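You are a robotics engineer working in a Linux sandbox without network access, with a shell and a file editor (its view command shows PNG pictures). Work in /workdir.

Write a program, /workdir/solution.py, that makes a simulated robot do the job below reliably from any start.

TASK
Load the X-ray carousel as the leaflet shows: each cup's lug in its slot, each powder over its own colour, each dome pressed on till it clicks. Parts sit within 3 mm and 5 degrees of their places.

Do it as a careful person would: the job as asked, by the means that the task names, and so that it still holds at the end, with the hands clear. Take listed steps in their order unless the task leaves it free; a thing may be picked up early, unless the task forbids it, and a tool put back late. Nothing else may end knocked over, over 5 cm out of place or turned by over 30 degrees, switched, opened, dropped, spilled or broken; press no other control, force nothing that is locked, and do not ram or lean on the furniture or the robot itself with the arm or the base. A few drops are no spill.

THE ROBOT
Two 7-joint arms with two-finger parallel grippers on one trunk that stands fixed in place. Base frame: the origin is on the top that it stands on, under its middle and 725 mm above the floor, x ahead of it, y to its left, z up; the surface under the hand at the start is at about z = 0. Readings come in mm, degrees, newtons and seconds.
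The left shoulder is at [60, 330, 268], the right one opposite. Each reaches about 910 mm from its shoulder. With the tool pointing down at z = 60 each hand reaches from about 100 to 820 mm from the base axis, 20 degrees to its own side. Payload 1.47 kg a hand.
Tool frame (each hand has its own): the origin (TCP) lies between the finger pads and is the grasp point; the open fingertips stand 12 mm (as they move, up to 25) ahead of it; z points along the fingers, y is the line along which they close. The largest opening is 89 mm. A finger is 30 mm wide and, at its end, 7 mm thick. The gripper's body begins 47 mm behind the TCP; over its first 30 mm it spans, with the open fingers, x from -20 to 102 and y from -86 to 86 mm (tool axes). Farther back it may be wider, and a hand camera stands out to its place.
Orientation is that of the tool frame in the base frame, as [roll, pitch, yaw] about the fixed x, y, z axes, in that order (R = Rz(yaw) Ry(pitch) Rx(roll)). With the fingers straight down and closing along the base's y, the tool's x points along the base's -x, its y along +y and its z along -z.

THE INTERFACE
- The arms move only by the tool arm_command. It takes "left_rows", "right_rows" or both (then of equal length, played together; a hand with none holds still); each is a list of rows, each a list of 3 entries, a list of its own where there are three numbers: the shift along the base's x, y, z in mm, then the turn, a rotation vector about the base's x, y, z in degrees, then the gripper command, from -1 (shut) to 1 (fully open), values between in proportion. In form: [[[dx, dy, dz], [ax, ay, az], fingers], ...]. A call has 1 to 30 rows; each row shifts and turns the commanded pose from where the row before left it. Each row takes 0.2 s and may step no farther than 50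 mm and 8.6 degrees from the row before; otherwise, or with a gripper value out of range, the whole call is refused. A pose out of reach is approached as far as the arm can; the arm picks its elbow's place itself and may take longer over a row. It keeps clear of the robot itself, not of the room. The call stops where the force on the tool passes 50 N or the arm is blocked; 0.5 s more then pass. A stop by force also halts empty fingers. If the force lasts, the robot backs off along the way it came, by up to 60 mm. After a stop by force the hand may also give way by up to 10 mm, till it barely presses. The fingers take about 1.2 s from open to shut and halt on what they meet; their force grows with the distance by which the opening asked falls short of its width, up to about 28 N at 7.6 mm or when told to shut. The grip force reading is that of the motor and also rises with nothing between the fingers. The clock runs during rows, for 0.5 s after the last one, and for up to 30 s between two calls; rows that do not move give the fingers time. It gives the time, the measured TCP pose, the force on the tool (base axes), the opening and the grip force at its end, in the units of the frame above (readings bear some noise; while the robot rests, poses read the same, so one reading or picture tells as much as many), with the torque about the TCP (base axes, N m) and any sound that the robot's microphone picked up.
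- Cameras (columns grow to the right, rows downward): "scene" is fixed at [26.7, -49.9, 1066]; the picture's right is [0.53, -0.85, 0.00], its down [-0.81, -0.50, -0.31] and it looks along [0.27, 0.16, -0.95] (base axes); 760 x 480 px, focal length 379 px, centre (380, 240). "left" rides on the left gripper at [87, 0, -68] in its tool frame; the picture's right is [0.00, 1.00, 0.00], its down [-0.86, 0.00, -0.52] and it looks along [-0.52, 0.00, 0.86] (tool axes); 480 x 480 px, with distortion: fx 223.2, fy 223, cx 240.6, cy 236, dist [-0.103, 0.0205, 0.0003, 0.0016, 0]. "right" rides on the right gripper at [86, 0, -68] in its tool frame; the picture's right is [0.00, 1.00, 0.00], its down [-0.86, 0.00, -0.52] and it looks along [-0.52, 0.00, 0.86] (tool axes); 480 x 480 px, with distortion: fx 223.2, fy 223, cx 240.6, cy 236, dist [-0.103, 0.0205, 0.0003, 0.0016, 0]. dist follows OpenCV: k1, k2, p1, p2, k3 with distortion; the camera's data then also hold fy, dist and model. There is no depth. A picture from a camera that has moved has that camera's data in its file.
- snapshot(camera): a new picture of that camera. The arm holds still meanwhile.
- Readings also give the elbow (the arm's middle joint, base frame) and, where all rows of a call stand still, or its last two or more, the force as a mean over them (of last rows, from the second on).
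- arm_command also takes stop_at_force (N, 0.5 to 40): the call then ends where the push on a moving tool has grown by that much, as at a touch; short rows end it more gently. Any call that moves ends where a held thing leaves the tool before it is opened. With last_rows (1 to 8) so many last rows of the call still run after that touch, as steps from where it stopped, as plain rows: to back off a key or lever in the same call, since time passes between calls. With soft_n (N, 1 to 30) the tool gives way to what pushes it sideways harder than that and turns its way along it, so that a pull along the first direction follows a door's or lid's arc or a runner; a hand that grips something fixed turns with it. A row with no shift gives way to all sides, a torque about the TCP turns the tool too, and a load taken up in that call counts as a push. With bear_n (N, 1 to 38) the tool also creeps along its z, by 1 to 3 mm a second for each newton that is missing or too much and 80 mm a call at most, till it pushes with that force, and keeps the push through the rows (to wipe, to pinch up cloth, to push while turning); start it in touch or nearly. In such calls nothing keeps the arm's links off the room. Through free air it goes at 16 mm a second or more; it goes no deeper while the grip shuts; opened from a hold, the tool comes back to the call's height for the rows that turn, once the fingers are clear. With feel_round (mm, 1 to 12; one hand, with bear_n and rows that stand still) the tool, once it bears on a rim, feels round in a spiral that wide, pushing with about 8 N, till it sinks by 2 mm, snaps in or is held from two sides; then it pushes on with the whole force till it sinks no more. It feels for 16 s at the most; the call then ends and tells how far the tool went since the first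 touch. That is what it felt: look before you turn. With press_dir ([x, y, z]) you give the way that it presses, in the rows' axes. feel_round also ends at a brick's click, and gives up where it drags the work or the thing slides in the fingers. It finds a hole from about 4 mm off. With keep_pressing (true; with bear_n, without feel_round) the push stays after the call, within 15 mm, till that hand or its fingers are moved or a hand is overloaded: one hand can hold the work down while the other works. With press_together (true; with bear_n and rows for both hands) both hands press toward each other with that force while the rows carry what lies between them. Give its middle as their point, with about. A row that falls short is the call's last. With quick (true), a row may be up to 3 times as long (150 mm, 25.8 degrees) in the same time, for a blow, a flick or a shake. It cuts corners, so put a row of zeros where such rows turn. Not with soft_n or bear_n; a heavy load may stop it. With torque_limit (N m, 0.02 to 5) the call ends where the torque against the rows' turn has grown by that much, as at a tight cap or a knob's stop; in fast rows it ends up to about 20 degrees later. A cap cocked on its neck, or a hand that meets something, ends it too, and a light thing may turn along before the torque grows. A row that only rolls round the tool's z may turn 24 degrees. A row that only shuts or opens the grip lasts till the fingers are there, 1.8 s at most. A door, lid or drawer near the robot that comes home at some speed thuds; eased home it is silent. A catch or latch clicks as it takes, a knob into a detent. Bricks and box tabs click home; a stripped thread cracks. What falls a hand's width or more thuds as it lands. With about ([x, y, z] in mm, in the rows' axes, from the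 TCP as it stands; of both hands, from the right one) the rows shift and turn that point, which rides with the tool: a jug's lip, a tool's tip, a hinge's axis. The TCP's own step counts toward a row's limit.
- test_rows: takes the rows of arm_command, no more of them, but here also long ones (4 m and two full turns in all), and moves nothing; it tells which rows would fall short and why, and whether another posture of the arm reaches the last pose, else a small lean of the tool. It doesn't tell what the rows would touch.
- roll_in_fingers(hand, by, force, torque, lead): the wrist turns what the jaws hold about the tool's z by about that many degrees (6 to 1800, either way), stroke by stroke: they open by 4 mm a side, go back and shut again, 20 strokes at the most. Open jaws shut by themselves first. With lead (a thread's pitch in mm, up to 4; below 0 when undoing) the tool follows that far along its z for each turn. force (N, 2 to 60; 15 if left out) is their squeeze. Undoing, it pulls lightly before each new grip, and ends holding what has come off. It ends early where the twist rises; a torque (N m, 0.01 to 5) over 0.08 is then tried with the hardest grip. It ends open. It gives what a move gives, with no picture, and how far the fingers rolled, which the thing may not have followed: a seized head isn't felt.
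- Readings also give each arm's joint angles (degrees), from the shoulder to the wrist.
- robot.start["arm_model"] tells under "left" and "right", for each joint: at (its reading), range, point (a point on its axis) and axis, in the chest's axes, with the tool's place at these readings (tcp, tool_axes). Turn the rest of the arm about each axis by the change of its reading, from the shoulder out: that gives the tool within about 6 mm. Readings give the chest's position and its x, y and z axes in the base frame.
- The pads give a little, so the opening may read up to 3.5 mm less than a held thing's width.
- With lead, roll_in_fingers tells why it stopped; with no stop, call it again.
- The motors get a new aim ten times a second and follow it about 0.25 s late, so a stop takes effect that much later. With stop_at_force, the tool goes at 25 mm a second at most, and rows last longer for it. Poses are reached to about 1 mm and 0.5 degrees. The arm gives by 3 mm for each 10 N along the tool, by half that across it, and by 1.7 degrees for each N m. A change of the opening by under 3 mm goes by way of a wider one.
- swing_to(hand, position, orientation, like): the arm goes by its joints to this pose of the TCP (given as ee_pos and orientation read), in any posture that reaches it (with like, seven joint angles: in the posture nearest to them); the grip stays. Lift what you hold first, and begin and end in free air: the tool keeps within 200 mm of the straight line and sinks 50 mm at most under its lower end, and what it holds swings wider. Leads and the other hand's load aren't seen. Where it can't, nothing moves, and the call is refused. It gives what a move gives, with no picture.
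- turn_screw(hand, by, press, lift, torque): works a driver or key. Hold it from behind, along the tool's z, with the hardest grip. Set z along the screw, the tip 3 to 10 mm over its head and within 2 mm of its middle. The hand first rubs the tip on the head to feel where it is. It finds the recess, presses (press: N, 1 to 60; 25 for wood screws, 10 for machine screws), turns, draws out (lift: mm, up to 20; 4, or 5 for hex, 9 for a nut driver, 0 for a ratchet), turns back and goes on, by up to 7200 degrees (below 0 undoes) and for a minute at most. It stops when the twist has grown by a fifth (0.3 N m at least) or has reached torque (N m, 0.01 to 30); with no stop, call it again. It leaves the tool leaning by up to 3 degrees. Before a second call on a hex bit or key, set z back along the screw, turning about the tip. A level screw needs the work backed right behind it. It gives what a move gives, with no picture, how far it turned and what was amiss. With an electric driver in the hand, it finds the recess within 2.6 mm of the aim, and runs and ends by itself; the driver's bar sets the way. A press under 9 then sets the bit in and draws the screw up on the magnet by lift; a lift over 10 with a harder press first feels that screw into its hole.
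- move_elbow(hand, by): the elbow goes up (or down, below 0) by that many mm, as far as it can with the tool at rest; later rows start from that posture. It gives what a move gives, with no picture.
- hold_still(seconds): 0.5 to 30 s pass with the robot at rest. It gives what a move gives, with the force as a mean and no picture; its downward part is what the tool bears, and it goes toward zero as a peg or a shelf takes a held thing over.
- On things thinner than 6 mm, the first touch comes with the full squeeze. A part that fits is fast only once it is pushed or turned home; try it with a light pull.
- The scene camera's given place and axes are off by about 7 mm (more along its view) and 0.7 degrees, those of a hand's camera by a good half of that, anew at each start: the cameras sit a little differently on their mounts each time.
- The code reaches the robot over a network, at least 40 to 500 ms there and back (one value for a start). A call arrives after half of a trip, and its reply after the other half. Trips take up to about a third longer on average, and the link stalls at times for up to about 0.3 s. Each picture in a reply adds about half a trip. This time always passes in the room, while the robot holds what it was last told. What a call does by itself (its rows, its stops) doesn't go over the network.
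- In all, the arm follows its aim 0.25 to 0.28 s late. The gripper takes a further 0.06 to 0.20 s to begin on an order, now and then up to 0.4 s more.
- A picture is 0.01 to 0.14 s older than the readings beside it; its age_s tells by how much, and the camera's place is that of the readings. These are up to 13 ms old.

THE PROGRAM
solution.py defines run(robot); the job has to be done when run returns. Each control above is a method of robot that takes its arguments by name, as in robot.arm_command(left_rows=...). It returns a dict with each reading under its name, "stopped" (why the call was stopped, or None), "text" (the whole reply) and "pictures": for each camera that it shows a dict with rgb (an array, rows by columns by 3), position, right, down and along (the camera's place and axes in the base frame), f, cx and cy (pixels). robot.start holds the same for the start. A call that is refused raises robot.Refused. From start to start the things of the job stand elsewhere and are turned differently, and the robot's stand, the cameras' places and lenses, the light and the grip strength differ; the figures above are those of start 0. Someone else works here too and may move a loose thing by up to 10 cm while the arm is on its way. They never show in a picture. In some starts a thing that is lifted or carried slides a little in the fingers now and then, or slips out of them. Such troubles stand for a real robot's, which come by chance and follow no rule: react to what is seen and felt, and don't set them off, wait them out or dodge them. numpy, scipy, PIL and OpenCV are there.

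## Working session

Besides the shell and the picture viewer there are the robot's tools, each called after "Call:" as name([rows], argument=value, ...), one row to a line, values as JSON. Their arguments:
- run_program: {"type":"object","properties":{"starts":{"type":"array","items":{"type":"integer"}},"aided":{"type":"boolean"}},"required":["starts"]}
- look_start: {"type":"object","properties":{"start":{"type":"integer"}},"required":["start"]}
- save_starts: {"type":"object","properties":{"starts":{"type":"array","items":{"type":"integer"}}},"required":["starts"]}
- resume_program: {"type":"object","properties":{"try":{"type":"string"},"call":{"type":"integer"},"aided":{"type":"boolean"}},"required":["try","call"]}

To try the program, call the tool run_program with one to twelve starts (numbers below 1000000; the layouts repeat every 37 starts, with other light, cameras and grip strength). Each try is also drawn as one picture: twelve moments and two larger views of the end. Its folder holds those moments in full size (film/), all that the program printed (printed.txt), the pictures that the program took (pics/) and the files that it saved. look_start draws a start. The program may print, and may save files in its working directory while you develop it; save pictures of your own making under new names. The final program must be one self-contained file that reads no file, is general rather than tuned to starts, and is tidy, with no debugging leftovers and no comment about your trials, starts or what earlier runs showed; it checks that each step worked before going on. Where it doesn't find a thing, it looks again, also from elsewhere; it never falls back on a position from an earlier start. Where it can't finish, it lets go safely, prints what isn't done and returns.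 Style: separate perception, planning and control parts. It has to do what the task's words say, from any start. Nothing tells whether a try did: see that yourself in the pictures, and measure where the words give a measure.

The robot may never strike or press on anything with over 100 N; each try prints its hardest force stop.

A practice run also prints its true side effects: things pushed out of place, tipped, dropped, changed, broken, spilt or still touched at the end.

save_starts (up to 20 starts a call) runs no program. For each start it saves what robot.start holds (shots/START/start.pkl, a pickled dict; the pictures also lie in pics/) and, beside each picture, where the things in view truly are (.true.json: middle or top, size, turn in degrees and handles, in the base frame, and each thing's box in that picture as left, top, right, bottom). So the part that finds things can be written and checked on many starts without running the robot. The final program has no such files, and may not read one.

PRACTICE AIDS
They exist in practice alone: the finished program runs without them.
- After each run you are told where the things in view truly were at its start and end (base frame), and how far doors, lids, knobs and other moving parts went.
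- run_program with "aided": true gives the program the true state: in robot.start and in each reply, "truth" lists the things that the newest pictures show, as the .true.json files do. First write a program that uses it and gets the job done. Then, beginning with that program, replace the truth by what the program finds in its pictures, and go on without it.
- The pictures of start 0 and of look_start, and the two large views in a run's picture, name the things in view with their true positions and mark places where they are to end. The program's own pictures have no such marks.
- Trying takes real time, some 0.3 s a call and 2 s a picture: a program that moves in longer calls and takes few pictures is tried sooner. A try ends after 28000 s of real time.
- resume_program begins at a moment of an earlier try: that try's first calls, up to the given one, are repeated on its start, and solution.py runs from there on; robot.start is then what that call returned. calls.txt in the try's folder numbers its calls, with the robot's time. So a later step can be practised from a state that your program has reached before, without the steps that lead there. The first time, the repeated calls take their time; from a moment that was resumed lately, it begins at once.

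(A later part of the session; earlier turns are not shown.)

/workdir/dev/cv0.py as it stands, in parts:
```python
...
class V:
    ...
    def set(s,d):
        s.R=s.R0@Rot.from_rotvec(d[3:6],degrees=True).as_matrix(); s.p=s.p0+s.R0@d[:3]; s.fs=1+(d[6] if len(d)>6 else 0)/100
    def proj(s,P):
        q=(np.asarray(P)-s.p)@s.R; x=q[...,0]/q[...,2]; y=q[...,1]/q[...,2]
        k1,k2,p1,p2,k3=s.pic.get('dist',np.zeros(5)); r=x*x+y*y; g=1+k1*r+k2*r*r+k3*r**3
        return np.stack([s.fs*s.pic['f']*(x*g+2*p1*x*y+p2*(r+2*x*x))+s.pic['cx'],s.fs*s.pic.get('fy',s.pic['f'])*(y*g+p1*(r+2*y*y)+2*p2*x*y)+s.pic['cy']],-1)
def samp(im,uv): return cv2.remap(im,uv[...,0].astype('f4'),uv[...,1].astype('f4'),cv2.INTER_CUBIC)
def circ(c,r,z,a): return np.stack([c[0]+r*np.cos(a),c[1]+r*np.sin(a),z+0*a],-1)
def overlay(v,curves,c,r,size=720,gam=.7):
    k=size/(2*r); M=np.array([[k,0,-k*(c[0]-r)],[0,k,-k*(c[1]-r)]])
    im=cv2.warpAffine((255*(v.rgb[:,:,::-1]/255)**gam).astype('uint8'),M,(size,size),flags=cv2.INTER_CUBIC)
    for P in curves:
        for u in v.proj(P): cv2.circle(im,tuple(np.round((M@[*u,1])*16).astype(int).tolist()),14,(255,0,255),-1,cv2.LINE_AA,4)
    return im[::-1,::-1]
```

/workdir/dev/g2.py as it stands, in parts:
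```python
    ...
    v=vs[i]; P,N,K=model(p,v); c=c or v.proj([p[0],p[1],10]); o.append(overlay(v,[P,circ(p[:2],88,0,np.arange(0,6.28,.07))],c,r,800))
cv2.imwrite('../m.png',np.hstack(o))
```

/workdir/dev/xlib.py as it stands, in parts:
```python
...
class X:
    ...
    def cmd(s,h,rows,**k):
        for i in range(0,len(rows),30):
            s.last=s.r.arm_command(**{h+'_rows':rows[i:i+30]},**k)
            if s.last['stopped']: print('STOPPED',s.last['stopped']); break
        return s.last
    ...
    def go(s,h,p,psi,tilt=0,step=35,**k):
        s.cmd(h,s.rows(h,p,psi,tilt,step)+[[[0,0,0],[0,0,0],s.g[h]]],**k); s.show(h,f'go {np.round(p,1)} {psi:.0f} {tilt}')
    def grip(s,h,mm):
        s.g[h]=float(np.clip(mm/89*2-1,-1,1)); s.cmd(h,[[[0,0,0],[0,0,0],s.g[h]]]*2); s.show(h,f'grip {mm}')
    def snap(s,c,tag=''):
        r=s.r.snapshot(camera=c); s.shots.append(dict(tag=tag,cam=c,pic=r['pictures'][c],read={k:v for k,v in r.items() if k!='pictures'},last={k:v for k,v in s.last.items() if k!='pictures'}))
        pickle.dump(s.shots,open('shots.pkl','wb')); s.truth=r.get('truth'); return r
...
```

```bash
cd /workdir; sed -e 's/ J \[[^]]*\]//' -e 's/stop None {}//' -e "s/'size': \[[^]]*\], //" -e 's/ None \[\]//' runs/005_start3/printed.txt | cut -c1-330
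```

```text
go [300 400 250] 100 0 left t 9.5 [302.0, 400.6, 250.5] [-179.9, 0.1, 100.2] F [0.3, -0.2, 0.3] gap 88.8 0.1 
go [ 280 -130  100] 45 0 right t 14.4 [279.0, -130.1, 99.7] [-179.9, 0.0, 45.1] F [-0.1, -0.3, 0.4] gap 88.7 0.0 
go [ 400 -100   60] 0 0 right t 17.0 [401.6, -100.6, 59.6] [179.9, -0.2, -0.1] F [0.4, 0.1, -0.2] gap 88.7 0.1 
   cam [ 487.2 -100.3  127.3] [-5.130e-01 -4.000e-04 -8.583e-01] [-7.e-04 -1.e+00  8.e-04]
hold right t 19.5 [401.4, -100.5, 59.7] [179.9, -0.2, -0.1] F [-0.4, -0.1, 0.0] gap 88.7 0.1 
hold right t 21.4 [401.4, -100.5, 59.7] [179.9, -0.2, -0.1] F [0.0, -0.1, 0.4] gap 88.7 0.0 
   cam [ 487.1 -100.3  127.3] [-5.131e-01 -6.000e-04 -8.583e-01] [-5.e-04 -1.e+00  9.e-04]
  rel [0.5, 0, 0] {} t 23.2 [400.9, -99.7, 60.8] [179.9, -0.2, -0.1] F [0.0, -0.1, 0.1] gap 88.7
   cam [486.6 -99.3 128.2] [-5.131e-01 -5.000e-04 -8.583e-01] [-2.e-04 -1.e+00  7.e-04]
  rel [0.5, 0, 0] {} t 24.9 [402.1, -100.2, 60.4] [179.9, -0.2, -0.1] F [-0.2, 1.0, 0.3] gap 88.7
   cam [487.8 -99.8 128.2] [-5.132e-01 -7.000e-04 -8.584e-01] [ 1.e-04 -1.e+00  8.e-04]
  rel [0, 0.5, 0] {} t 26.7 [402.0, -100.2, 60.3] [179.9, -0.2, -0.1] F [-0.5, 0.6, -0.2] gap 88.7
   cam [487.8 -99.8 128.3] [-5.131e-01 -7.000e-04 -8.584e-01] [ 1.e-04 -1.e+00  8.e-04]
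  rel [-0.5, 0, 0] {} t 28.4 [401.2, -100.7, 59.3] [179.9, -0.2, -0.1] F [0.2, 0.4, -0.2] gap 88.7
   cam [ 486.9 -100.2  127. ] [-0.5135 -0.0011 -0.8581] [-2.0e-04 -1.0e+00  1.3e-03]
  rel [0, 0, -20] {} t 30.2 [401.7, -99.9, 40.3] [179.9, -0.2, -0.1] F [-1.1, -0.3, -0.3] gap 88.7
   cam [487.3 -99.6 107.9] [-5.135e-01 -8.000e-04 -8.580e-01] [-4.0e-04 -1.0e+00  1.1e-03]
  rel [0, 0, 20] {} t 32.0 [401.8, -100.6, 60.5] [-180.0, -0.3, -0.1] F [-0.4, 0.0, -0.2] gap 88.7
   cam [ 487.2 -100.3  128. ] [-5.133e-01 -7.000e-04 -8.582e-01] [-3.e-04 -1.e+00  9.e-04]
  rel [0, 0, 0] {} t 33.7 [401.6, -100.6, 60.2] [179.9, -0.2, -0.1] F [-0.3, -0.1, 0.6] gap 88.7
grip 89 right t 35.0 [401.6, -100.6, 60.2] [179.9, -0.2, -0.1] F [0.7, -0.3, -0.5] gap 88.7 0.0 
   cam [ 487.2 -100.3  127.9] [-5.133e-01 -8.000e-04 -8.582e-01] [-3.e-04 -1.e+00  1.e-03]
go [ 400 -100   32] 0 0 right t 37.0 [400.1, -100.8, 30.2] [179.7, 0.3, -0.1] F [-0.2, -0.3, -1.4] gap 88.7 0.1 
STOPPED stopped in row 22 (right hand): the force on the tool changed by as much as was asked; the commanded pose now lies on the row's line, as far along as the tool got
  rel [0, 0, -24] {'stop_at_force': 2} t 42.2 [399.9, -98.8, 12.6] [179.8, 0.2, -0.1] F [-0.4, 0.5, 0.6] gap 88.7 stopped in row 22 (right hand): the force on the tool changed by as much as was asked; the commanded pose now lies on the row's line, as far along as the tool got ["stopped in row 22 (right hand): the force on the to
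  rel [0, 0, 0] {} t 43.7 [400.0, -98.6, 12.6] [179.8, 0.2, -0.1] F [0.5, -0.1, 0.2] gap 88.7
  rel [0, 0, 20] {} t 44.9 [400.3, -99.6, 32.4] [179.8, 0.2, 0.0] F [0.3, 0.0, -0.2] gap 88.7
grip 60 right t 46.8 [400.5, -99.4, 32.3] [179.8, 0.2, -0.1] F [-0.8, 0.3, -0.2] gap 60.3 0.0 
   cam [486.7 -98.9  99.4] [-0.52   -0.0034 -0.8542] [ 0.     -1.      0.0039]
go [ 400 -100   32] 0 0 right t 48.7 [399.4, -99.9, 32.3] [-179.6, 0.0, -0.1] F [-0.1, 0.3, 0.2] gap 60.3 0.1 
STOPPED stopped in row 13 (right hand): the force on the tool changed by as much as was asked; the commanded pose now lies on the row's line, as far along as the tool got
  rel [0, 0, -24] {'stop_at_force': 2} t 52.3 [398.8, -99.3, 21.2] [-179.6, 0.0, -0.1] F [0.0, -0.3, 0.4] gap 60.3 stopped in row 13 (right hand): the force on the tool changed by as much as was asked; the commanded pose now lies on the row's line, as far along as the tool got ["stopped in row 13 (right hand): the force on the t
  rel [0, 0, 0] {} t 53.9 [398.8, -99.2, 21.3] [-179.6, 0.0, -0.1] F [-0.4, -0.3, 0.3] gap 60.3
  rel [0, 0, 20] {} t 55.0 [398.0, -100.1, 40.5] [-179.6, -0.1, 0.0] F [-0.8, 0.4, -0.2] gap 60.3
grip 44 right t 56.8 [398.8, -100.1, 41.4] [-179.6, 0.0, -0.1] F [0.1, -0.9, 0.1] gap 44.3 0.0 
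   cam [ 484.5 -100.3  108.9] [-0.5163  0.0061 -0.8564] [ 1.0e-04 -1.0e+00 -7.2e-03]
go [ 400 -100   32] 0 0 right t 58.7 [400.3, -99.5, 31.2] [179.8, -0.1, 0.0] F [-0.6, 0.0, -0.3] gap 44.3 0.1 
STOPPED stopped in row 10 (right hand): the force on the tool changed by as much as was asked; the commanded pose now lies on the row's line, as far along as the tool got
  rel [0, 0, -24] {'stop_at_force': 2} t 61.5 [400.8, -99.6, 23.9] [179.8, -0.1, 0.0] F [-0.6, -0.2, 0.0] gap 44.3 stopped in row 10 (right hand): the force on the tool changed by as much as was asked; the commanded pose now lies on the row's line, as far along as the tool got ["stopped in row 10 (right hand): the force on the t
  rel [0, 0, 0] {} t 63.1 [400.2, -98.7, 23.6] [179.8, -0.1, 0.0] F [0.2, 0.0, 0.3] gap 44.3
  rel [0, 0, 20] {} t 64.2 [398.3, -99.7, 43.1] [179.8, -0.1, -0.1] F [0.5, -0.8, 0.0] gap 44.3
grip 30 right t 65.9 [398.7, -99.5, 43.1] [179.8, -0.1, -0.1] F [0.0, 0.4, 0.3] gap 30.1 0.1 
   cam [484.8 -99.  110.6] [-0.5157 -0.0029 -0.8568] [ 2.0e-04 -1.0e+00  3.1e-03]
go [ 400 -100   32] 0 0 right t 67.8 [401.1, -100.9, 32.6] [179.8, -0.1, 0.0] F [0.1, -0.6, -0.1] gap 30.1 0.0 
STOPPED stopped in row 11 (right hand): the force on the tool changed by as much as was asked; the commanded pose now lies on the row's line, as far along as the tool got
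  rel [0, 0, -24] {'stop_at_force': 2} t 71.0 [401.1, -99.8, 25.1] [179.8, -0.1, 0.0] F [-0.4, -0.1, 0.6] gap 30.1 stopped in row 11 (right hand): the force on the tool changed by as much as was asked; the commanded pose now lies on the row's line, as far along as the tool got ["stopped in row 11 (right hand): the force on the t
  rel [0, 0, 0] {} t 72.5 [401.2, -99.8, 25.1] [179.8, -0.1, 0.0] F [0.4, 0.0, -0.5] gap 30.1
  rel [0, 0, 20] {} t 73.7 [400.8, -99.9, 44.5] [179.8, -0.1, -0.1] F [-0.7, 0.3, 0.0] gap 30.1
grip 0 right t 75.5 [401.2, -99.7, 44.5] [179.8, -0.1, 0.5] F [0.4, -0.3, 0.0] gap 0.0 18.3 
   cam [486.8 -98.3 112. ] [-0.5152 -0.0072 -0.857 ] [ 0.0089 -1.      0.003 ]
go [ 400 -100   32] 0 0 right t 77.5 [398.9, -100.4, 32.4] [-179.7, 0.1, -0.1] F [0.0, 0.6, -0.3] gap 0.0 18.8 
STOPPED stopped in row 10 (right hand): the force on the tool changed by as much as was asked; the commanded pose now lies on the row's line, as far along as the tool got
  rel [0, 0, -24] {'stop_at_force': 2} t 80.3 [400.9, -100.9, 24.5] [-179.7, 0.1, 0.0] F [0.1, 0.0, 0.8] gap 0.0 stopped in row 10 (right hand): the force on the tool changed by as much as was asked; the commanded pose now lies on the row's line, as far along as the tool got ["stopped in row 10 (right hand): the force on the too
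  rel [0, 0, 0] {} t 81.8 [401.0, -100.8, 24.5] [-179.7, 0.1, 0.0] F [-0.6, -0.3, -0.5] gap 0.0
  rel [0, 0, 20] {} t 83.0 [400.5, -100.4, 45.1] [-179.7, 0.1, 0.0] F [-0.4, -0.3, -0.3] gap 0.0
grip 65 right t 85.3 [400.9, -100.3, 45.0] [-179.7, 0.1, 0.0] F [1.5, 0.1, -0.4] gap 64.9 0.1 
go [ 300 -100  100] 0 0 right t 87.2 [301.4, -101.6, 98.5] [179.8, -0.1, -0.1] F [-0.8, 0.4, 0.6] gap 64.9 0.1 
TRUTH {'name': 'sample carousel', 'centre': [269.0, -117.0, 19.0], 'yaw': -91.0, 'tilt': 0, 'foot_top_z': [0.0, 38.0]}
go [254. -91. 120.] -60 0 right t 90.5 [252.2, -89.0, 121.2] [-179.9, 0.1, -60.1] F [-0.5, -0.3, -0.3] gap 64.9 0.0 
go [ 243. -132.   80.] 30 0 right t 94.9 [242.7, -132.9, 79.5] [179.9, 0.2, 30.1] F [-0.1, -0.1, -0.1] gap 64.9 0.0 
go [ 284. -143.  120.] 120 0 right t 99.0 [284.4, -142.3, 120.9] [179.9, -0.2, 119.8] F [0.7, 0.5, -0.7] gap 64.9 0.0 
TRUTH {'name': 'sample cup', 'centre': [225.0, 61.0, 11.0], 'yaw': 118.0, 'tilt': 0, 'foot_top_z': [0.0, 22.0]}
go [226.9  57.5  70. ] 118 0 right t 102.8 [227.0, 55.7, 68.3] [-179.8, 0.2, 118.2] F [-0.9, -0.4, -0.2] gap 64.9 0.0 
go [226.9  57.5  30. ] 118 0 right t 105.0 [226.8, 57.9, 30.6] [-179.9, 0.1, 117.6] F [0.2, 0.8, -0.4] gap 64.9 0.1 
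grip 0 right t 108.1 [226.8, 57.8, 30.8] [-179.9, 0.1, 117.6] F [-0.4, -0.6, 0.4] gap 44.2 22.3 
   cam [186.  135.2  98.2] [ 0.2394 -0.4599 -0.855 ] [ 0.8858  0.4641 -0.0015]
  rel [0, 0, 60] {} t 110.2 [226.9, 58.7, 91.7] [-179.9, 0.1, 117.6] F [0.0, 0.2, -0.3] gap 44.2
   cam [186.2 135.8 158.8] [ 0.2397 -0.46   -0.8549] [ 0.8859  0.4638 -0.0012]
go [307.1 -80.2  90. ] 44 0 right t 114.0 [306.7, -79.5, 89.2] [179.8, -0.1, 44.2] F [0.2, 0.9, 0.2] gap 44.2 23.0 
go [307.1 -80.2  55. ] 44 0 right t 115.3 [307.2, -81.0, 55.5] [-179.8, -0.3, 43.8] F [-0.6, 0.4, -0.5] gap 44.2 22.8 
   cam [369.1 -20.9 123.3] [-0.3719 -0.3525 -0.8588] [ 0.6929 -0.7211 -0.0041]
STOPPED stopped in row 11 (right hand): the force on the tool changed by as much as was asked; the commanded pose now lies on the row's line, as far along as the tool got
  rel [0, 0, -20] {'stop_at_force': 4} t 119.1 [307.0, -80.7, 47.2] [-179.8, -0.3, 43.8] F [-0.2, -0.1, -0.7] gap 44.2 stopped in row 11 (right hand): the force on the tool changed by as much as was asked; the commanded pose now lies on the row's line, as far along as the tool got ["stopped in row 11 (right hand): the force on t
   cam [368.6 -20.8 114.8] [-0.3723 -0.3527 -0.8585] [ 0.693  -0.7209 -0.0044]
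TRUTH {'name': 'sample cup', 'centre': [310.0, -78.0, 27.0], 'yaw': 44.0, 'tilt': 0, 'foot_top_z': [16.0, 38.0]}
grip 56 right t 122.1 [307.0, -80.7, 47.2] [-179.8, -0.3, 43.8] F [0.0, 0.4, -1.0] gap 55.8 0.1 
  rel [0, 0, 50] {} t 123.6 [306.5, -80.1, 97.3] [-179.8, -0.4, 43.8] F [-0.6, -0.1, -0.3] gap 55.8
   cam [368.3 -20.  165. ] [-0.3718 -0.3527 -0.8587] [ 0.6929 -0.721  -0.004 ]
TRUTH {'name': 'sample cup', 'centre': [310.0, -78.0, 23.0], 'yaw': 44.0, 'tilt': 0, 'foot_top_z': [12.0, 34.0]}
TRUTH {'name': 'blue powder sample', 'centre': [388.0, -346.0, 7.0], 'yaw': 64.0, 'tilt': 0, 'foot_top_z': [0.0, 14.0]}
go [ 388. -346.   90.] 0 0 right t 128.2 [388.8, -346.0, 89.0] [-179.9, 0.3, 0.2] F [0.3, -0.3, -0.7] gap 55.8 0.0 
go [ 388. -346.   31.] 0 0 right t 130.3 [387.7, -346.3, 32.4] [179.8, 0.0, 0.1] F [-0.1, 1.5, 0.0] gap 55.8 0.1 
grip 0 right t 132.8 [387.7, -346.3, 32.4] [179.8, 0.0, 0.0] F [-1.0, -0.3, 1.1] gap 30.1 23.4 
   cam [ 473.5 -345.3   99.8] [-0.5164 -0.0035 -0.8563] [ 0.0011 -1.      0.0034]
  rel [0, 0, 60] {} t 134.9 [387.7, -346.8, 92.9] [179.8, -0.1, 0.0] F [0.4, 0.2, -0.4] gap 30.1
go [307.1 -80.2  90. ] 44 0 right t 137.6 [307.4, -81.8, 89.3] [-179.8, 0.1, 44.1] F [-1.2, 0.6, 0.4] gap 30.1 22.7 
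go [307.1 -80.2  70. ] 44 0 right t 139.0 [307.2, -80.4, 69.7] [179.5, -0.2, 44.0] F [0.7, -0.8, -0.9] gap 30.1 23.5 
   cam [368.2 -19.7 137.3] [-0.3652 -0.3624 -0.8575] [ 0.6945 -0.7194  0.0082]
STOPPED stopped in row 6 (right hand): the force on the tool changed by as much as was asked; the commanded pose now lies on the row's line, as far along as the tool got
  rel [0, 0, -20] {'stop_at_force': 4} t 141.7 [306.7, -78.4, 65.6] [179.5, -0.2, 44.0] F [0.4, -0.6, 1.0] gap 30.1 stopped in row 6 (right hand): the force on the tool changed by as much as was asked; the commanded pose now lies on the row's line, as far along as the tool got ["stopped in row 6 (right hand): the force on the to
   cam [367.9 -18.  133.2] [-0.3652 -0.3626 -0.8574] [ 0.6948 -0.7192  0.0083]
TRUTH {'name': 'blue powder sample', 'centre': [307.0, -78.0, 40.0], 'yaw': 108.0, 'tilt': 0, 'foot_top_z': [33.0, 47.0]}
grip 60 right t 144.8 [306.6, -78.5, 65.5] [179.5, -0.1, 44.0] F [-0.8, 0.1, 0.2] gap 59.5 0.0 
  rel [0, 0, 50] {} t 146.4 [306.6, -78.8, 116.5] [179.8, 0.0, 44.0] F [-1.5, -1.0, 0.5] gap 59.5
   cam [367.8 -18.  184.1] [-0.3698 -0.3627 -0.8554] [ 0.6951 -0.7189  0.0044]
TRUTH {'name': 'blue powder sample', 'centre': [307.0, -80.0, 36.0], 'yaw': 111.0, 'tilt': 0, 'foot_top_z': [29.0, 43.0]}
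TRUTH {'name': 'sample dome', 'centre': [467.0, -183.0, 12.0], 'yaw': 180.0, 'tilt': 0, 'foot_top_z': [0.0, 25.0]}
go [ 350 -150  100] 130 0 right t 151.7 [350.1, -149.8, 99.4] [179.8, 0.0, 129.7] F [1.1, 0.2, -0.5] gap 59.5 0.0 
go [ 467. -183.   90.] 130 0 right t 153.6 [466.9, -181.5, 89.3] [-179.7, -0.2, 130.2] F [-0.3, 0.5, -0.3] gap 59.5 0.0 
go [ 467. -183.   25.] 130 0 right t 155.8 [466.7, -184.2, 24.9] [179.8, 0.0, 130.2] F [0.8, -0.1, -0.7] gap 59.5 0.1 
grip 0 right t 158.3 [466.7, -184.1, 25.1] [179.8, 0.0, 130.2] F [-0.5, -0.9, 0.5] gap 43.4 22.4 
   cam [ 410.1 -117.9   92.5] [ 0.3365 -0.3926 -0.8559] [0.7637 0.6455 0.0042]
  rel [0, 0, 70] {} t 160.5 [466.2, -182.9, 95.5] [179.8, 0.0, 130.2] F [0.8, 0.2, 1.2] gap 42.7
STOPPED stopped in row 2 (right hand): the held thing left the tool; the commanded pose is now the measured one
go [ 350 -150  100] 130 0 right t 161.6 [461.5, -181.7, 95.0] [179.9, -0.1, 130.1] F [-1.0, 0.8, -0.1] gap 0.1 16.4 stop stopped in row 2 (right hand): the held thing left the tool; the commanded pose is now the measured one {}
go [307.1 -80.2  95. ] 44 0 right t 165.2 [307.1, -78.3, 96.1] [-180.0, 0.4, 44.2] F [0.6, -0.1, -0.3] gap 0.1 18.3 
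go [307.1 -80.2  72. ] 44 0 right t 166.5 [308.5, -80.9, 70.7] [179.8, 0.0, 44.2] F [0.8, 0.1, 0.2] gap 0.1 18.3 
   cam [369.5 -20.  138.2] [-0.3673 -0.3625 -0.8565] [ 0.6981 -0.7159  0.0036]
STOPPED stopped in row 7 (right hand): the force on the tool changed by as much as was asked; the commanded pose now lies on the row's line, as far along as the tool got
  rel [0, 0, -25] {'stop_at_force': 4} t 169.4 [307.1, -81.1, 67.6] [179.8, -0.1, 44.2] F [0.1, 0.1, -0.4] gap 0.1 stopped in row 7 (right hand): the force on the tool changed by as much as was asked; the commanded pose now lies on the row's line, as far along as the tool got ["stopped in row 7 (right hand): the force on the too
   cam [368.2 -20.5 134.7] [-0.367  -0.3625 -0.8567] [ 0.6982 -0.7159  0.0038]
TRUTH {'name': 'sample dome', 'centre': [465.0, -181.0, 12.0], 'yaw': -165.0, 'tilt': 0, 'foot_top_z': [0.0, 25.0]}
  rel [0, 0, -1.2] {} t 172.0 [306.6, -81.1, 67.6] [179.8, -0.1, 44.2] F [1.5, -0.2, 2.5] gap 0.1
  rel [0, 0, -1.2] {} t 173.3 [306.6, -81.1, 67.5] [179.9, -0.1, 43.8] F [0.2, -0.3, 5.7] gap 0.1
  rel [0, 0, -1.2] {} t 174.6 [306.7, -81.0, 67.5] [179.9, 0.0, 43.8] F [-1.7, -2.5, 9.9] gap 0.1
  rel [0, 0, -1.2] {} t 175.9 [306.8, -80.8, 67.5] [179.9, 0.0, 43.8] F [-1.8, -2.4, 11.9] gap 0.1
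  rel [0, 0, -1.2] {} t 177.2 [307.0, -80.6, 67.5] [179.9, 0.0, 43.8] F [-3.4, -5.1, 14.1] gap 0.1
  rel [0, 0, -1.2] {} t 178.6 [307.2, -80.6, 67.4] [180.0, 0.0, 43.8] F [-4.7, -2.7, 17.3] gap 0.1
  rel [0, 0, -1.2] {} t 179.9 [307.7, -80.5, 67.2] [179.9, -0.1, 43.8] F [-4.9, -4.3, 22.6] gap 0.1
  rel [0, 0, -1.2] {} t 181.2 [307.9, -80.2, 67.2] [179.9, 0.0, 43.7] F [-5.3, -6.6, 25.6] gap 0.1
  rel [0, 0, -1.2] {} t 182.5 [308.0, -80.0, 67.1] [179.9, 0.1, 43.7] F [-5.1, -7.4, 28.9] gap 0.1
  rel [0, 0, -1.2] {} t 183.8 [308.4, -79.7, 67.3] [-180.0, 0.2, 43.7] F [-8.3, -8.4, 33.0] gap 0.1
   cam [370.2 -19.1 133.9] [-0.375  -0.3606 -0.854 ] [ 6.923e-01 -7.215e-01  7.000e-04]
TRUTH {'name': 'sample dome', 'centre': [465.0, -181.0, 12.0], 'yaw': -165.0, 'tilt': 0, 'foot_top_z': [0.0, 25.0]}
grip 60 right t 188.3 [307.7, -80.6, 67.2] [-179.9, 0.4, 43.7] F [-0.3, 0.4, -0.8] gap 60.4 0.0 
  rel [0, 0, 50] {} t 189.8 [307.1, -81.7, 106.0] [179.9, -0.2, 43.7] F [-0.1, -0.9, 0.1] gap 60.4
   cam [368.5 -21.  173.4] [-0.3715 -0.3577 -0.8568] [ 0.6919 -0.722   0.0014]
TRUTH {'name': 'sample dome', 'centre': [465.0, -181.0, 12.0], 'yaw': -165.0, 'tilt': 0, 'foot_top_z': [0.0, 25.0]}
```

```bash
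cd /workdir; cat > dev/sheet.py <<'EOF'
import cv2,numpy as np,pickle,sys
S=pickle.load(open(sys.argv[1]+'/shots.pkl','rb')); tags=sys.argv[2].split(','); o=[]
for i,s in enumerate(S):
    if s['tag'] in tags or str(i) in tags:
        c=s['pic']['rgb'][180:380,145:345,::-1][::-1,::-1]; c=cv2.resize((255*(c/255.)**0.7).astype('uint8'),(360,360),interpolation=cv2.INTER_CUBIC)
        cv2.putText(c,f"{i} {s['tag']}",(5,350),0,.6,(255,0,255),1); o.append(c)
while len(o)%4: o.append(0*o[0])
cv2.imwrite('/workdir/m.png',np.vstack([np.hstack(o[i:i+4]) for i in range(0,len(o),4)]))
EOF
python3 dev/sheet.py runs/005_start3 cupheld,cupover,cupdone,powheld,powover,powdone,domeheld
```

```text
(no output)
```

View /workdir/m.png

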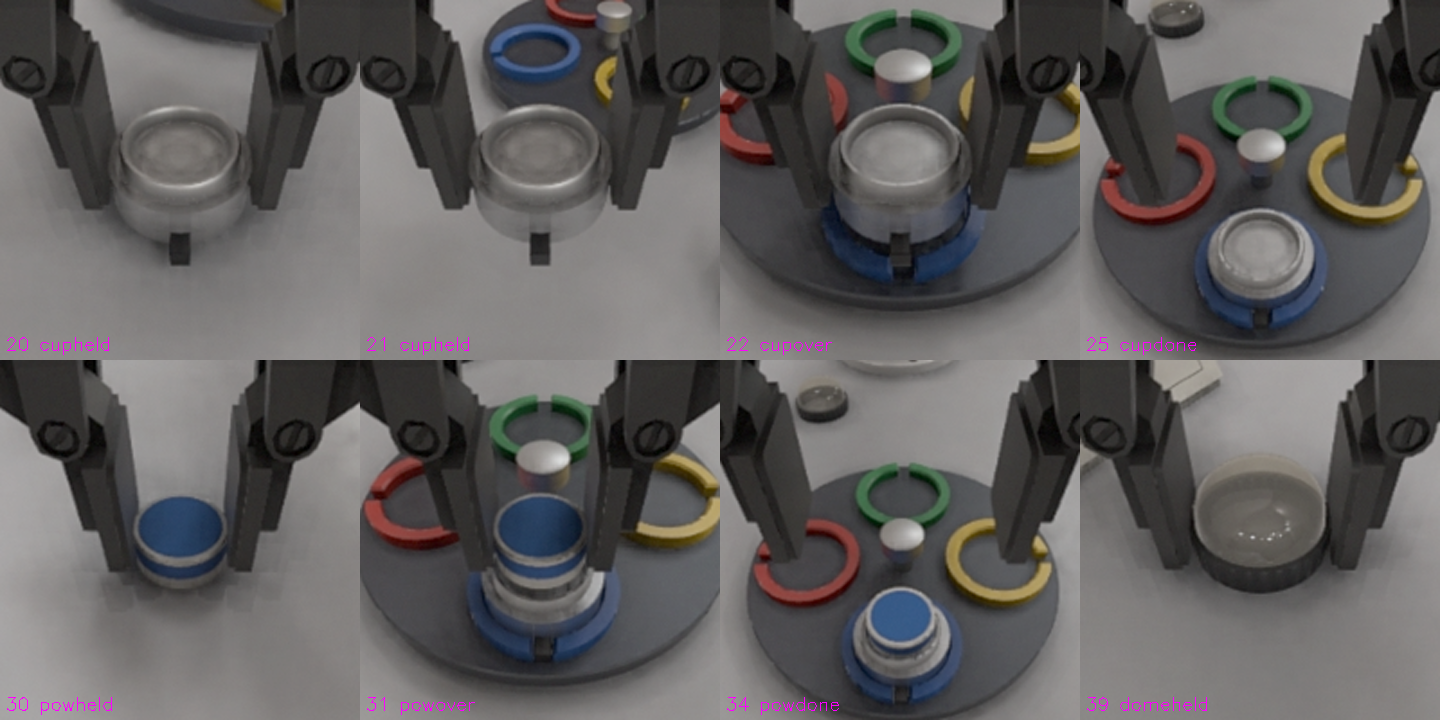

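```bash
cd /workdir && awk '$2>145 && $2<152' runs/005_start3/calls.txt; sed -i 's/    def show(s,h,tag=.*/&\n        if not getattr(s,"verbose",0): return/; s/print(.STOPPED.,s.last\[.stopped.\])/print("STOP",s.last["stopped"][:70])/' dev/xlib.py; cat > dev/e3.py <<'EOF'
def U(a): return np.array([np.cos(np.radians(a)),np.sin(np.radians(a))])
def run(robot):
    x=X(robot); h='right'
    def st(tag):
        l=x.last; print(' ',tag,l[h+'_ee_pos'],'F',l[h+'_force'],'gap',l[h+'_finger_gap'],l[h+'_grasp_force'],[ln[:150] for ln in l['text'].split('\n') if not ln.startswith(('left','right','chest','t:','stopped'))])
    def rel(d,n=1,**k): x.cmd(h,[[(np.array(d)/n).tolist(),[0,0,0],x.g[h]]]*n,**k)
    def tr(name,near):
        x.snap('scene','truth'); t=min([t for t in x.truth if name in t['name']],key=lambda t:np.linalg.norm(np.array(t['centre'][:2])-near)); print('TRUTH',t['centre'],t['yaw'],t['tilt'],t['foot_top_z']); return t
    def cam(tag): x.snap(h,tag)
    ring=np.array([307.1,-80.2]); a=44
    x.grip(h,62); x.go(h,[350,-150,110],130)
    p=np.array([467,-183.])
    for k,(z,gap) in enumerate([(25,0),(25,40),(27,0),(29,0),(25,36),(25,0)]):
        print('TRY',z,gap)
        x.grip(h,62); x.go(h,[*p,60],130); x.go(h,[*p,z],130); x.grip(h,gap); st('grip'); rel([0,0,40],3); st('lift'); cam('held')
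        rel([-100,0,0],5); st('out'); rel([100,0,0],5); st('back'); cam('held')
        if k==5: break
        if x.last[h+'_finger_gap']>41: rel([0,0,-36],2); rel([0,0,-8],8,stop_at_force=3)
        x.grip(h,62); rel([0,0,40],2); p=np.array(tr('dome',p)['centre'][:2])
    x.go(h,[350,-150,100],130)
    x.go(h,[*ring,95],a); x.go(h,[*ring,72],a); cam('domeover')
    rel([0,0,-25],25,stop_at_force=4); st('touch'); cam('domein'); tr('dome',ring)
    for i in range(14):
        rel([0,0,-1.2],2); st('press')
        if abs(x.last[h+'_force'][2])>35: break
    cam('domepressed'); tr('dome',ring)
    x.grip(h,60); rel([0,0,50],3); cam('domedone'); tr('dome',ring)
EOF
cat dev/xlib.py dev/e3.py > solution.py
```

```text
95 146.4 s arm_command
96 146.8 s snapshot
97 147.4 s snapshot
98 148.0 s snapshot
99 151.7 s arm_command
```

Call:
resume_program(try="runs/005_start3", call=95, aided=true)

```text
start 3: the program ran to its end; ended at 302 s after 106 calls; force stops 0; side effects: none; picture: runs/006_start3/film.png
truly, at the start (base frame, mm): sample carousel middle [269.0, -117.0, 19.0], turned -91.0 degrees; sample cup middle [124.0, 19.0, 11.0], turned -93.0 degrees; blue powder sample middle [388.0, -346.0, 7.0], turned 64.0 degrees; sample cup middle [94.0, 111.0, 11.0], turned 107.0 degrees; red powder sample middle [118.0, -400.0, 7.0], turned -21.0 degrees; sample cup middle [225.0, 61.0, 11.0], turned 118.0 degrees; green powder sample middle [299.0, -401.0, 7.0], turned 122.0 degrees; sample cup middle [375.0, 176.0, 11.0], turned 37.0 degrees; yellow powder sample middle [268.0, -546.0, 7.0], turned 17.0 degrees; sample dome middle [455.0, 346.0, 12.0], turned 107.0 degrees; sample dome middle [353.0, 322.0, 12.0], turned 170.0 degrees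; sample dome middle [187.0, -293.0, 12.0], turned -101.0 degrees; sample dome middle [467.0, -183.0, 12.0], turned 180.0 degrees; leaflet middle [628.0, -31.0, 133.0], turned -87.0 degrees; box of nitrile gloves middle [700.0, 380.0, 33.0], turned -86.0 degrees
truly, at the end (base frame, mm): sample carousel middle [269.0, -117.0, 19.0], turned -91.0 degrees; sample cup middle [124.0, 19.0, 11.0], turned -93.0 degrees; blue powder sample middle [307.0, -80.0, 36.0], turned 110.0 degrees; sample cup middle [94.0, 111.0, 11.0], turned 107.0 degrees; sample cup middle [310.0, -77.0, 23.0], turned 43.0 degrees; green powder sample middle [299.0, -401.0, 7.0], turned 122.0 degrees; sample cup middle [375.0, 176.0, 11.0], turned 37.0 degrees; sample dome middle [455.0, 346.0, 12.0], turned 107.0 degrees; sample dome middle [353.0, 322.0, 12.0], turned 170.0 degrees; sample dome middle [187.0, -293.0, 12.0], turned -101.0 degrees; sample dome middle [308.0, -80.0, 40.0], turned 102.0 degrees; leaflet middle [628.0, -31.0, 133.0], turned -87.0 degrees
p 43.5 22.4 []
  back [425.7, -184.3, 67.8] F [0.0, -1.5, -0.3] gap 43.5 22.9 []
STOP stopped in row 5 (right hand): the force on the tool changed by as muc
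TRUTH [425.0, -184.0, 12.0] -170.0 0 [0.0, 25.0]
TRY 29 0
  grip [424.8, -184.2, 26.7] F [0.7, -0.2, 0.4] gap 43.7 22.5 []
  lift [424.7, -184.8, 67.2] F [-0.2, 0.7, 0.1] gap 43.7 22.4 []
  out [325.0, -185.5, 67.8] F [-0.8, 1.7, -0.8] gap 43.7 23.3 []
  back [425.1, -182.7, 68.3] F [-0.1, 0.2, 0.0] gap 43.7 22.1 []
STOP stopped in row 6 (right hand): the force on the tool changed by as muc
TRUTH [425.0, -183.0, 12.0] -170.0 0 [0.0, 25.0]
TRY 25 36
  grip [424.7, -183.7, 24.1] F [-0.1, -0.1, -0.4] gap 43.6 22.3 []
  lift [424.7, -183.9, 66.0] F [0.1, -0.3, 0.1] gap 43.6 22.8 []
  out [323.5, -184.7, 66.7] F [0.9, -0.4, 0.4] gap 43.6 22.8 []
  back [425.4, -183.3, 64.6] F [-0.4, 0.5, -0.1] gap 43.6 22.8 []
STOP stopped in row 8 (right hand): the force on the tool changed by as muc
TRUTH [424.0, -183.0, 12.0] -171.0 0 [0.0, 25.0]
TRY 25 0
  grip [423.8, -182.0, 24.2] F [-0.2, 0.1, 0.0] gap 43.9 22.6 []
  lift [423.8, -183.1, 65.0] F [-0.4, -0.5, -0.4] gap 43.9 22.8 []
  out [323.4, -182.3, 64.9] F [0.4, 0.1, -0.6] gap 43.9 22.4 []
  back [423.6, -183.6, 64.6] F [-0.6, 0.2, 1.2] gap 43.9 22.0 []
STOP stopped in row 22 (right hand): the force on the tool changed by as mu
  touch [307.9, -79.7, 52.3] F [0.0, -0.7, 0.2] gap 43.9 22.6 ['heard: snap']
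TRUTH [307.0, -80.0, 40.0] 103.0 0 [28.0, 53.0]
  press [307.9, -79.6, 52.3] F [-1.4, -0.3, 2.9] gap 43.9 22.5 []
  press [307.9, -79.6, 52.2] F [-2.0, -2.4, 5.7] gap 43.9 22.5 []
  press [308.0, -79.6, 52.2] F [-3.3, -1.8, 8.6] gap 43.9 22.8 []
  press [308.0, -79.5, 52.0] F [-3.3, -2.3, 12.4] gap 43.2 22.6 []
  press [308.1, -79.4, 51.9] F [-4.9, -3.6, 14.1] gap 43.2 22.6 []
  press [308.1, -79.2, 51.2] F [-3.4, -3.5, 16.2] gap 43.2 23.3 []
  press [308.2, -79.1, 51.0] F [-6.6, -4.9, 19.9] gap 43.2 22.6 []
  press [308.3, -79.0, 50.8] F [-6.7, -5.6, 21.5] gap 43.2 22.6 []
  press [308.3, -79.0, 50.5] F [-5.6, -6.3, 25.2] gap 43.2 22.4 []
  press [308.4, -78.9, 50.0] F [-5.4, -5.9, 26.6] gap 43.2 22.4 []
  press [308.8, -78.7, 49.6] F [-7.6, -5.3, 26.8] gap 43.7 22.8 []
  press [308.9, -78.5, 49.5] F [-6.7, -7.8, 31.9] gap 44.0 22.7 []
  press [309.1, -78.3, 49.4] F [-9.2, -5.8, 33.9] gap 44.0 22.5 []
  press [309.4, -77.8, 49.1] F [-9.7, -7.9, 39.2] gap 44.0 23.7 []
TRUTH [309.0, -79.0, 40.0] 102.0 2 [27.0, 53.0]
TRUTH [308.0, -80.0, 40.0] 102.0 0 [28.0, 53.0]
```

```bash
cd /workdir; head -18 runs/006_start3/printed.txt; python3 dev/sheet.py runs/006_start3 0,1,3,4,domeover,domein,domepressed,domedone; python3 -c "
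import pickle
S=pickle.load(open('runs/006_start3/shots.pkl','rb'))
print([{k:v for k,v in s['last'].items() if not k.startswith(('left','right','chest','text','truth'))} for s in S if s['tag']=='domein'])"
```

```text
TRY 25 0
  grip [466.1, -182.7, 24.7] F [0.4, -0.1, -0.1] gap 43.6 22.2 []
  lift [466.6, -183.2, 63.5] F [-1.4, 0.5, -0.8] gap 43.6 22.7 []
STOP stopped in row 5 (right hand): the held thing left the tool; the comma
  out [366.7, -182.2, 64.1] F [0.6, 0.2, -0.8] gap 0.2 19.1 []
  back [466.7, -182.6, 63.8] F [0.3, -0.1, -0.5] gap 0.2 19.0 []
TRUTH [425.0, -184.0, 12.0] -169.0 0 [0.0, 25.0]
TRY 25 40
  grip [423.2, -184.6, 25.0] F [0.9, 0.1, 0.5] gap 43.6 10.9 []
  lift [423.2, -184.7, 63.6] F [0.8, 0.1, -0.1] gap 43.6 10.9 []
  out [324.2, -185.2, 63.3] F [-0.3, -0.4, -0.6] gap 43.6 11.1 []
  back [422.4, -185.6, 64.4] F [0.0, 0.1, 0.0] gap 43.6 10.6 []
STOP stopped in row 5 (right hand): the force on the tool changed by as muc
TRUTH [424.0, -185.0, 12.0] -169.0 0 [0.0, 25.0]
TRY 27 0
  grip [425.3, -185.4, 28.3] F [-1.0, 0.9, -0.7] gap 43.5 22.6 []
  lift [425.1, -184.4, 68.3] F [0.0, -0.3, 0.1] gap 43.5 22.0 []
  out [324.3, -185.4, 68.4] F [-0.1, 0.5, -0.1] gap 43.5 22.4 []
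[{'stopped': "stopped in row 22 (right hand): the force on the tool changed by as much as was asked; the commanded pose now lies on the row's line, as far along as the tool got", 't': 275.9, 'heard': 'snap', 'stopped in row 22 (right hand)': "the force on the tool changed by as much as was asked; the commanded pose now lies on the row's line, as far along as the tool got"}]
```

View /workdir/m.png

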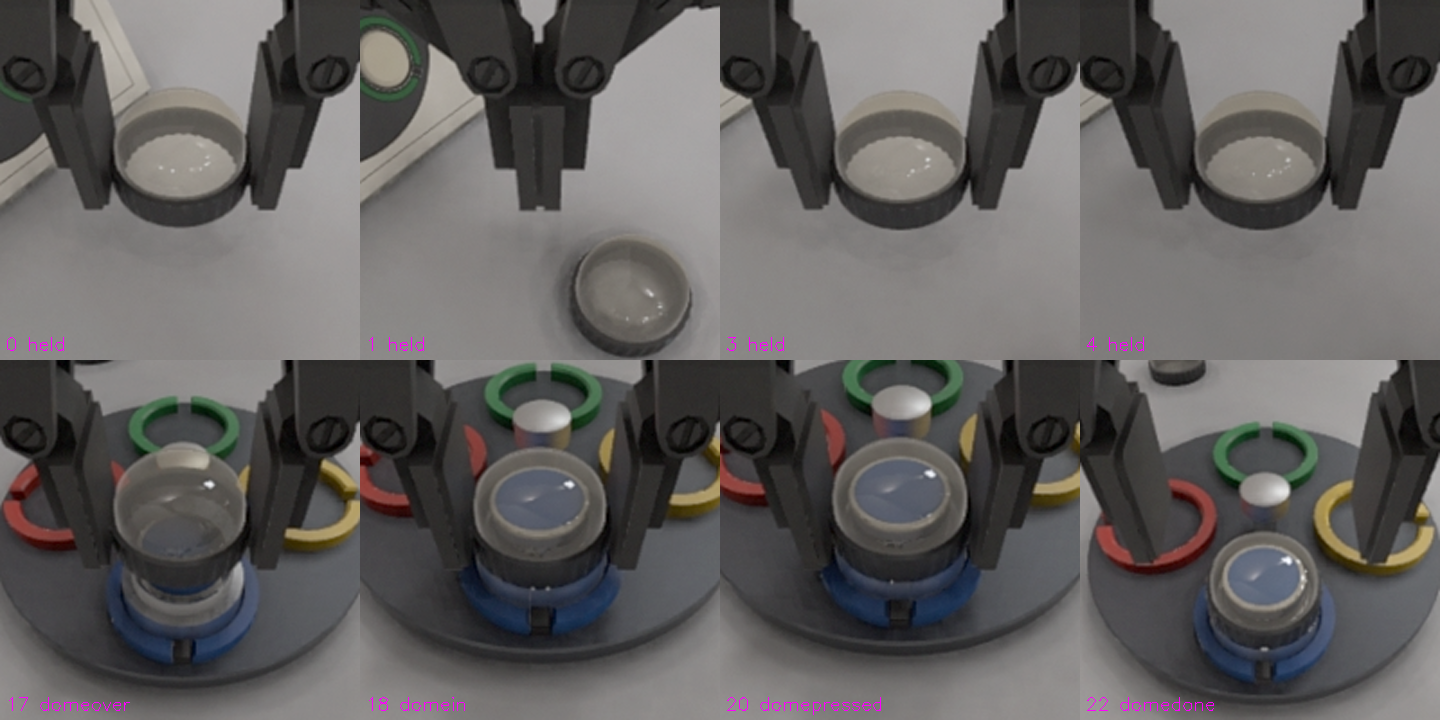

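```bash
cd /workdir/dev; cat > tr.py <<'EOF'
import json,os,pickle,numpy as np
def layout(s):
    T={}
    for q in sorted(int(d) for d in os.listdir('/workdir/shots')):
        if q%37==s%37:
            for c in ['scene','left','right']:
                for t in json.load(open(f'/workdir/shots/{q}/pics/000_{c}.true.json'))['things']: T[(t['name'],tuple(t['centre']))]=t
    out=[]
    for t in T.values():
        t=dict(t); n=t['name']; t['kind']='cup' if 'cup' in n else 'dome' if 'dome' in n else 'carousel' if 'carou' in n else n.split()[0]
        a=np.radians(t['yaw']); t['xy']=np.array(t['centre'][:2])-(4*np.array([np.cos(a),np.sin(a)]) if t['kind']=='cup' else 0); out.append(t)
    return out
def start(s): return pickle.load(open(f'/workdir/shots/{s}/start.pkl','rb'))
EOF
cat > g3.py <<'EOF'
from cv0 import *; from tr import *
o=[]
X,Y=np.mgrid[1100:-400:-4,1000:-1000:-4]
for s in (0,26,4,7,9,12,16,18,32):
    d=start(s); v=V(d['pictures']['scene']); P=np.stack([X,Y,0*X],-1); im=samp(v.rgb,v.proj(P))[:,:,::-1].clip(0,255).astype('uint8').copy()
    im[((P-v.p)@v.R)[...,2]<0]=0
    px=lambda x,y:(int((1000-y)/4),int((1100-x)/4))
    for y in (330,-330): cv2.circle(im,px(60,y),75,(0,255,255)); cv2.circle(im,px(60,y),2,(0,255,255))
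    cv2.putText(im,str(s),(5,20),0,.7,(255,0,255),2); o.append(im)
cv2.imwrite('../m.png',np.vstack([np.hstack(o[i:i+3]) for i in (0,3,6)]))
A=[];C=[]
for s in range(37):
    L=layout(s); l=[t for t in L if t['kind']=='leaflet'][0]; a=np.radians(l['yaw']); M=np.array([[np.cos(a),np.sin(a)],[-np.sin(a),np.cos(a)]])
    for t in L:
        if t['kind'] not in('leaflet','box'): (C if t['kind']=='carousel' else A).append(M@(t['xy']-l['xy']))
print(np.percentile(A,[0,2,50,98,100],axis=0).round().T,np.percentile(C,[0,50,100],axis=0).round().T)
d=[];dc=[]
for s in range(37):
    L=layout(s);P=np.array([t['xy'] for t in L if t['kind'] not in('leaflet','box','carousel')]); c=[t['xy'] for t in L if t['kind']=='carousel'][0]
    D=np.linalg.norm(P[:,None]-P,axis=2)+1e3*np.eye(len(P)); d.append(D.min()); dc.append(np.linalg.norm(P-c,axis=1).min())
print(np.sort(d)[:8].round(),np.sort(dc)[:8].round())
A=np.array(A); print(A[(A[:,1]>-175)&(abs(A[:,0])<320)].round().tolist())
EOF
python3 g3.py
```

```text
[[-585. -496.  -51.  415.  538.]
 [-583. -532. -293.  -47.   -6.]] [[-172.  -12.  167.]
 [-408. -309. -220.]]
[57. 61. 65. 69. 70. 70. 71. 71.] [133. 135. 138. 138. 141. 142. 142. 143.]
[[282.0, -145.0], [-145.0, -172.0], [147.0, -169.0], [143.0, -169.0], [165.0, -157.0], [-275.0, -125.0], [286.0, -115.0], [303.0, -112.0], [248.0, -148.0], [-218.0, -158.0], [-280.0, -146.0], [222.0, -161.0], [-157.0, -160.0], [172.0, -152.0], [267.0, -109.0], [305.0, -154.0], [73.0, -168.0], [286.0, -170.0], [-301.0, -47.0], [-33.0, -151.0], [224.0, -139.0], [-19.0, -167.0], [190.0, -142.0], [-236.0, -162.0], [-27.0, -166.0], [185.0, -157.0], [288.0, -167.0], [319.0, -98.0], [-283.0, -40.0], [-132.0, -163.0], [298.0, -148.0], [158.0, -166.0], [273.0, -173.0], [263.0, -58.0], [-59.0, -173.0], [-182.0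, -165.0], [262.0, -38.0], [305.0, -123.0]]
```

View /workdir/m.png

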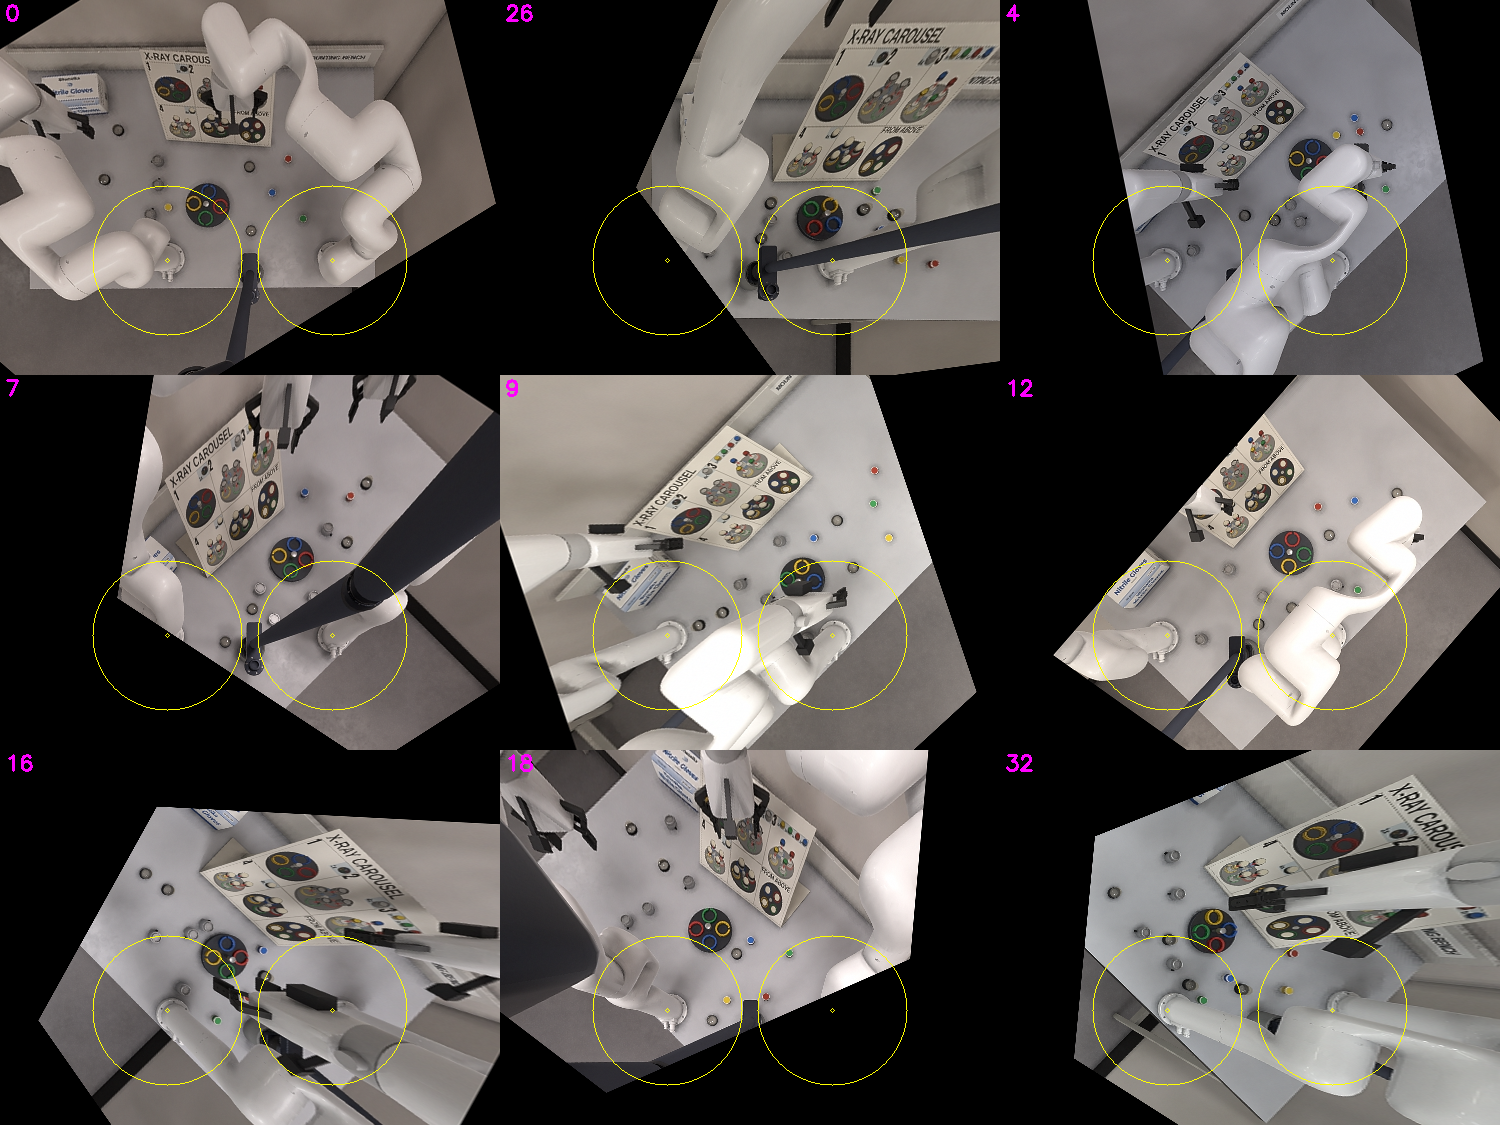

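```bash
cd /workdir/dev; cat > g4.py <<'EOF'
from cv0 import *; from tr import *
cal=np.load('calR.npy')
S4=pickle.load(open('../runs/004_start3/shots.pkl','rb'));S5=pickle.load(open('../runs/005_start3/shots.pkl','rb'));S6=pickle.load(open('../runs/006_start3/shots.pkl','rb'))
a=np.arange(0,6.28,.12); e=np.array([-.7,.64]); o=[]
def show(s,c,z0,circs,r,lug=None):
    v=V(s['pic']); v.set(cal); c=np.array(c)+e; cur=[circ(c,rr,z+z0,a) for rr,z in circs]
    if lug is not None:
        u=np.array([np.cos(np.radians(lug)),np.sin(np.radians(lug)),0]); w=np.cross([0,0,1],u)
        cur.append(np.array([[*c,z0+z]+x*u+y*w for x in(22,30) for y in(-3,3) for z in (0,6)]))
    o.append(overlay(v,cur,v.proj([*c,z0+10]),r,520))
show(S5[20],(226.9,57.7),0,[(22,0),(22,16),(17,22),(15.6,17)],50,117.6)
show(S4[8],(388,-346),0,[(15,0),(15,5),(15,12),(13,14)],36)
show(S4[11],(467,-183),0,[(22,0),(22,10),(20,10)],50)
# leaflet
o2=[]
for s,cam in ((3,'scene'),(26,'scene')):
    v=V(start(s)['pictures'][cam]); l=[t for t in layout(s) if t['kind']=='leaflet'][0]; y=np.radians(l['yaw']); u=np.array([np.cos(y),np.sin(y),0]); w=np.cross([0,0,1],u)
    if s==3: v=V(S4[13]['pic']); v.set(cal)
    t=np.radians(62); B,A=np.mgrid[330:-30:-2/3,-260:260:2/3]
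    P=np.r_[l['xy'],0]-96.5*w+A[...,None]*u+B[...,None]*(w*np.cos(t)+[0,0,np.sin(t)])
    im=samp(v.rgb,v.proj(P))[:,:,::-1].clip(0,255).astype('uint8').copy()
    for aa in range(-250,251,50):
        for bb in range(0,301,50): cv2.circle(im,(int((aa+260)*1.5),int((330-bb)*1.5)),2,(255,0,255),-1)
    o2.append(im[:,:780])
cv2.imwrite('../m.png',np.vstack([np.hstack(o),np.hstack(o2)]))
EOF
python3 g4.py
```

```text
(no output)
```

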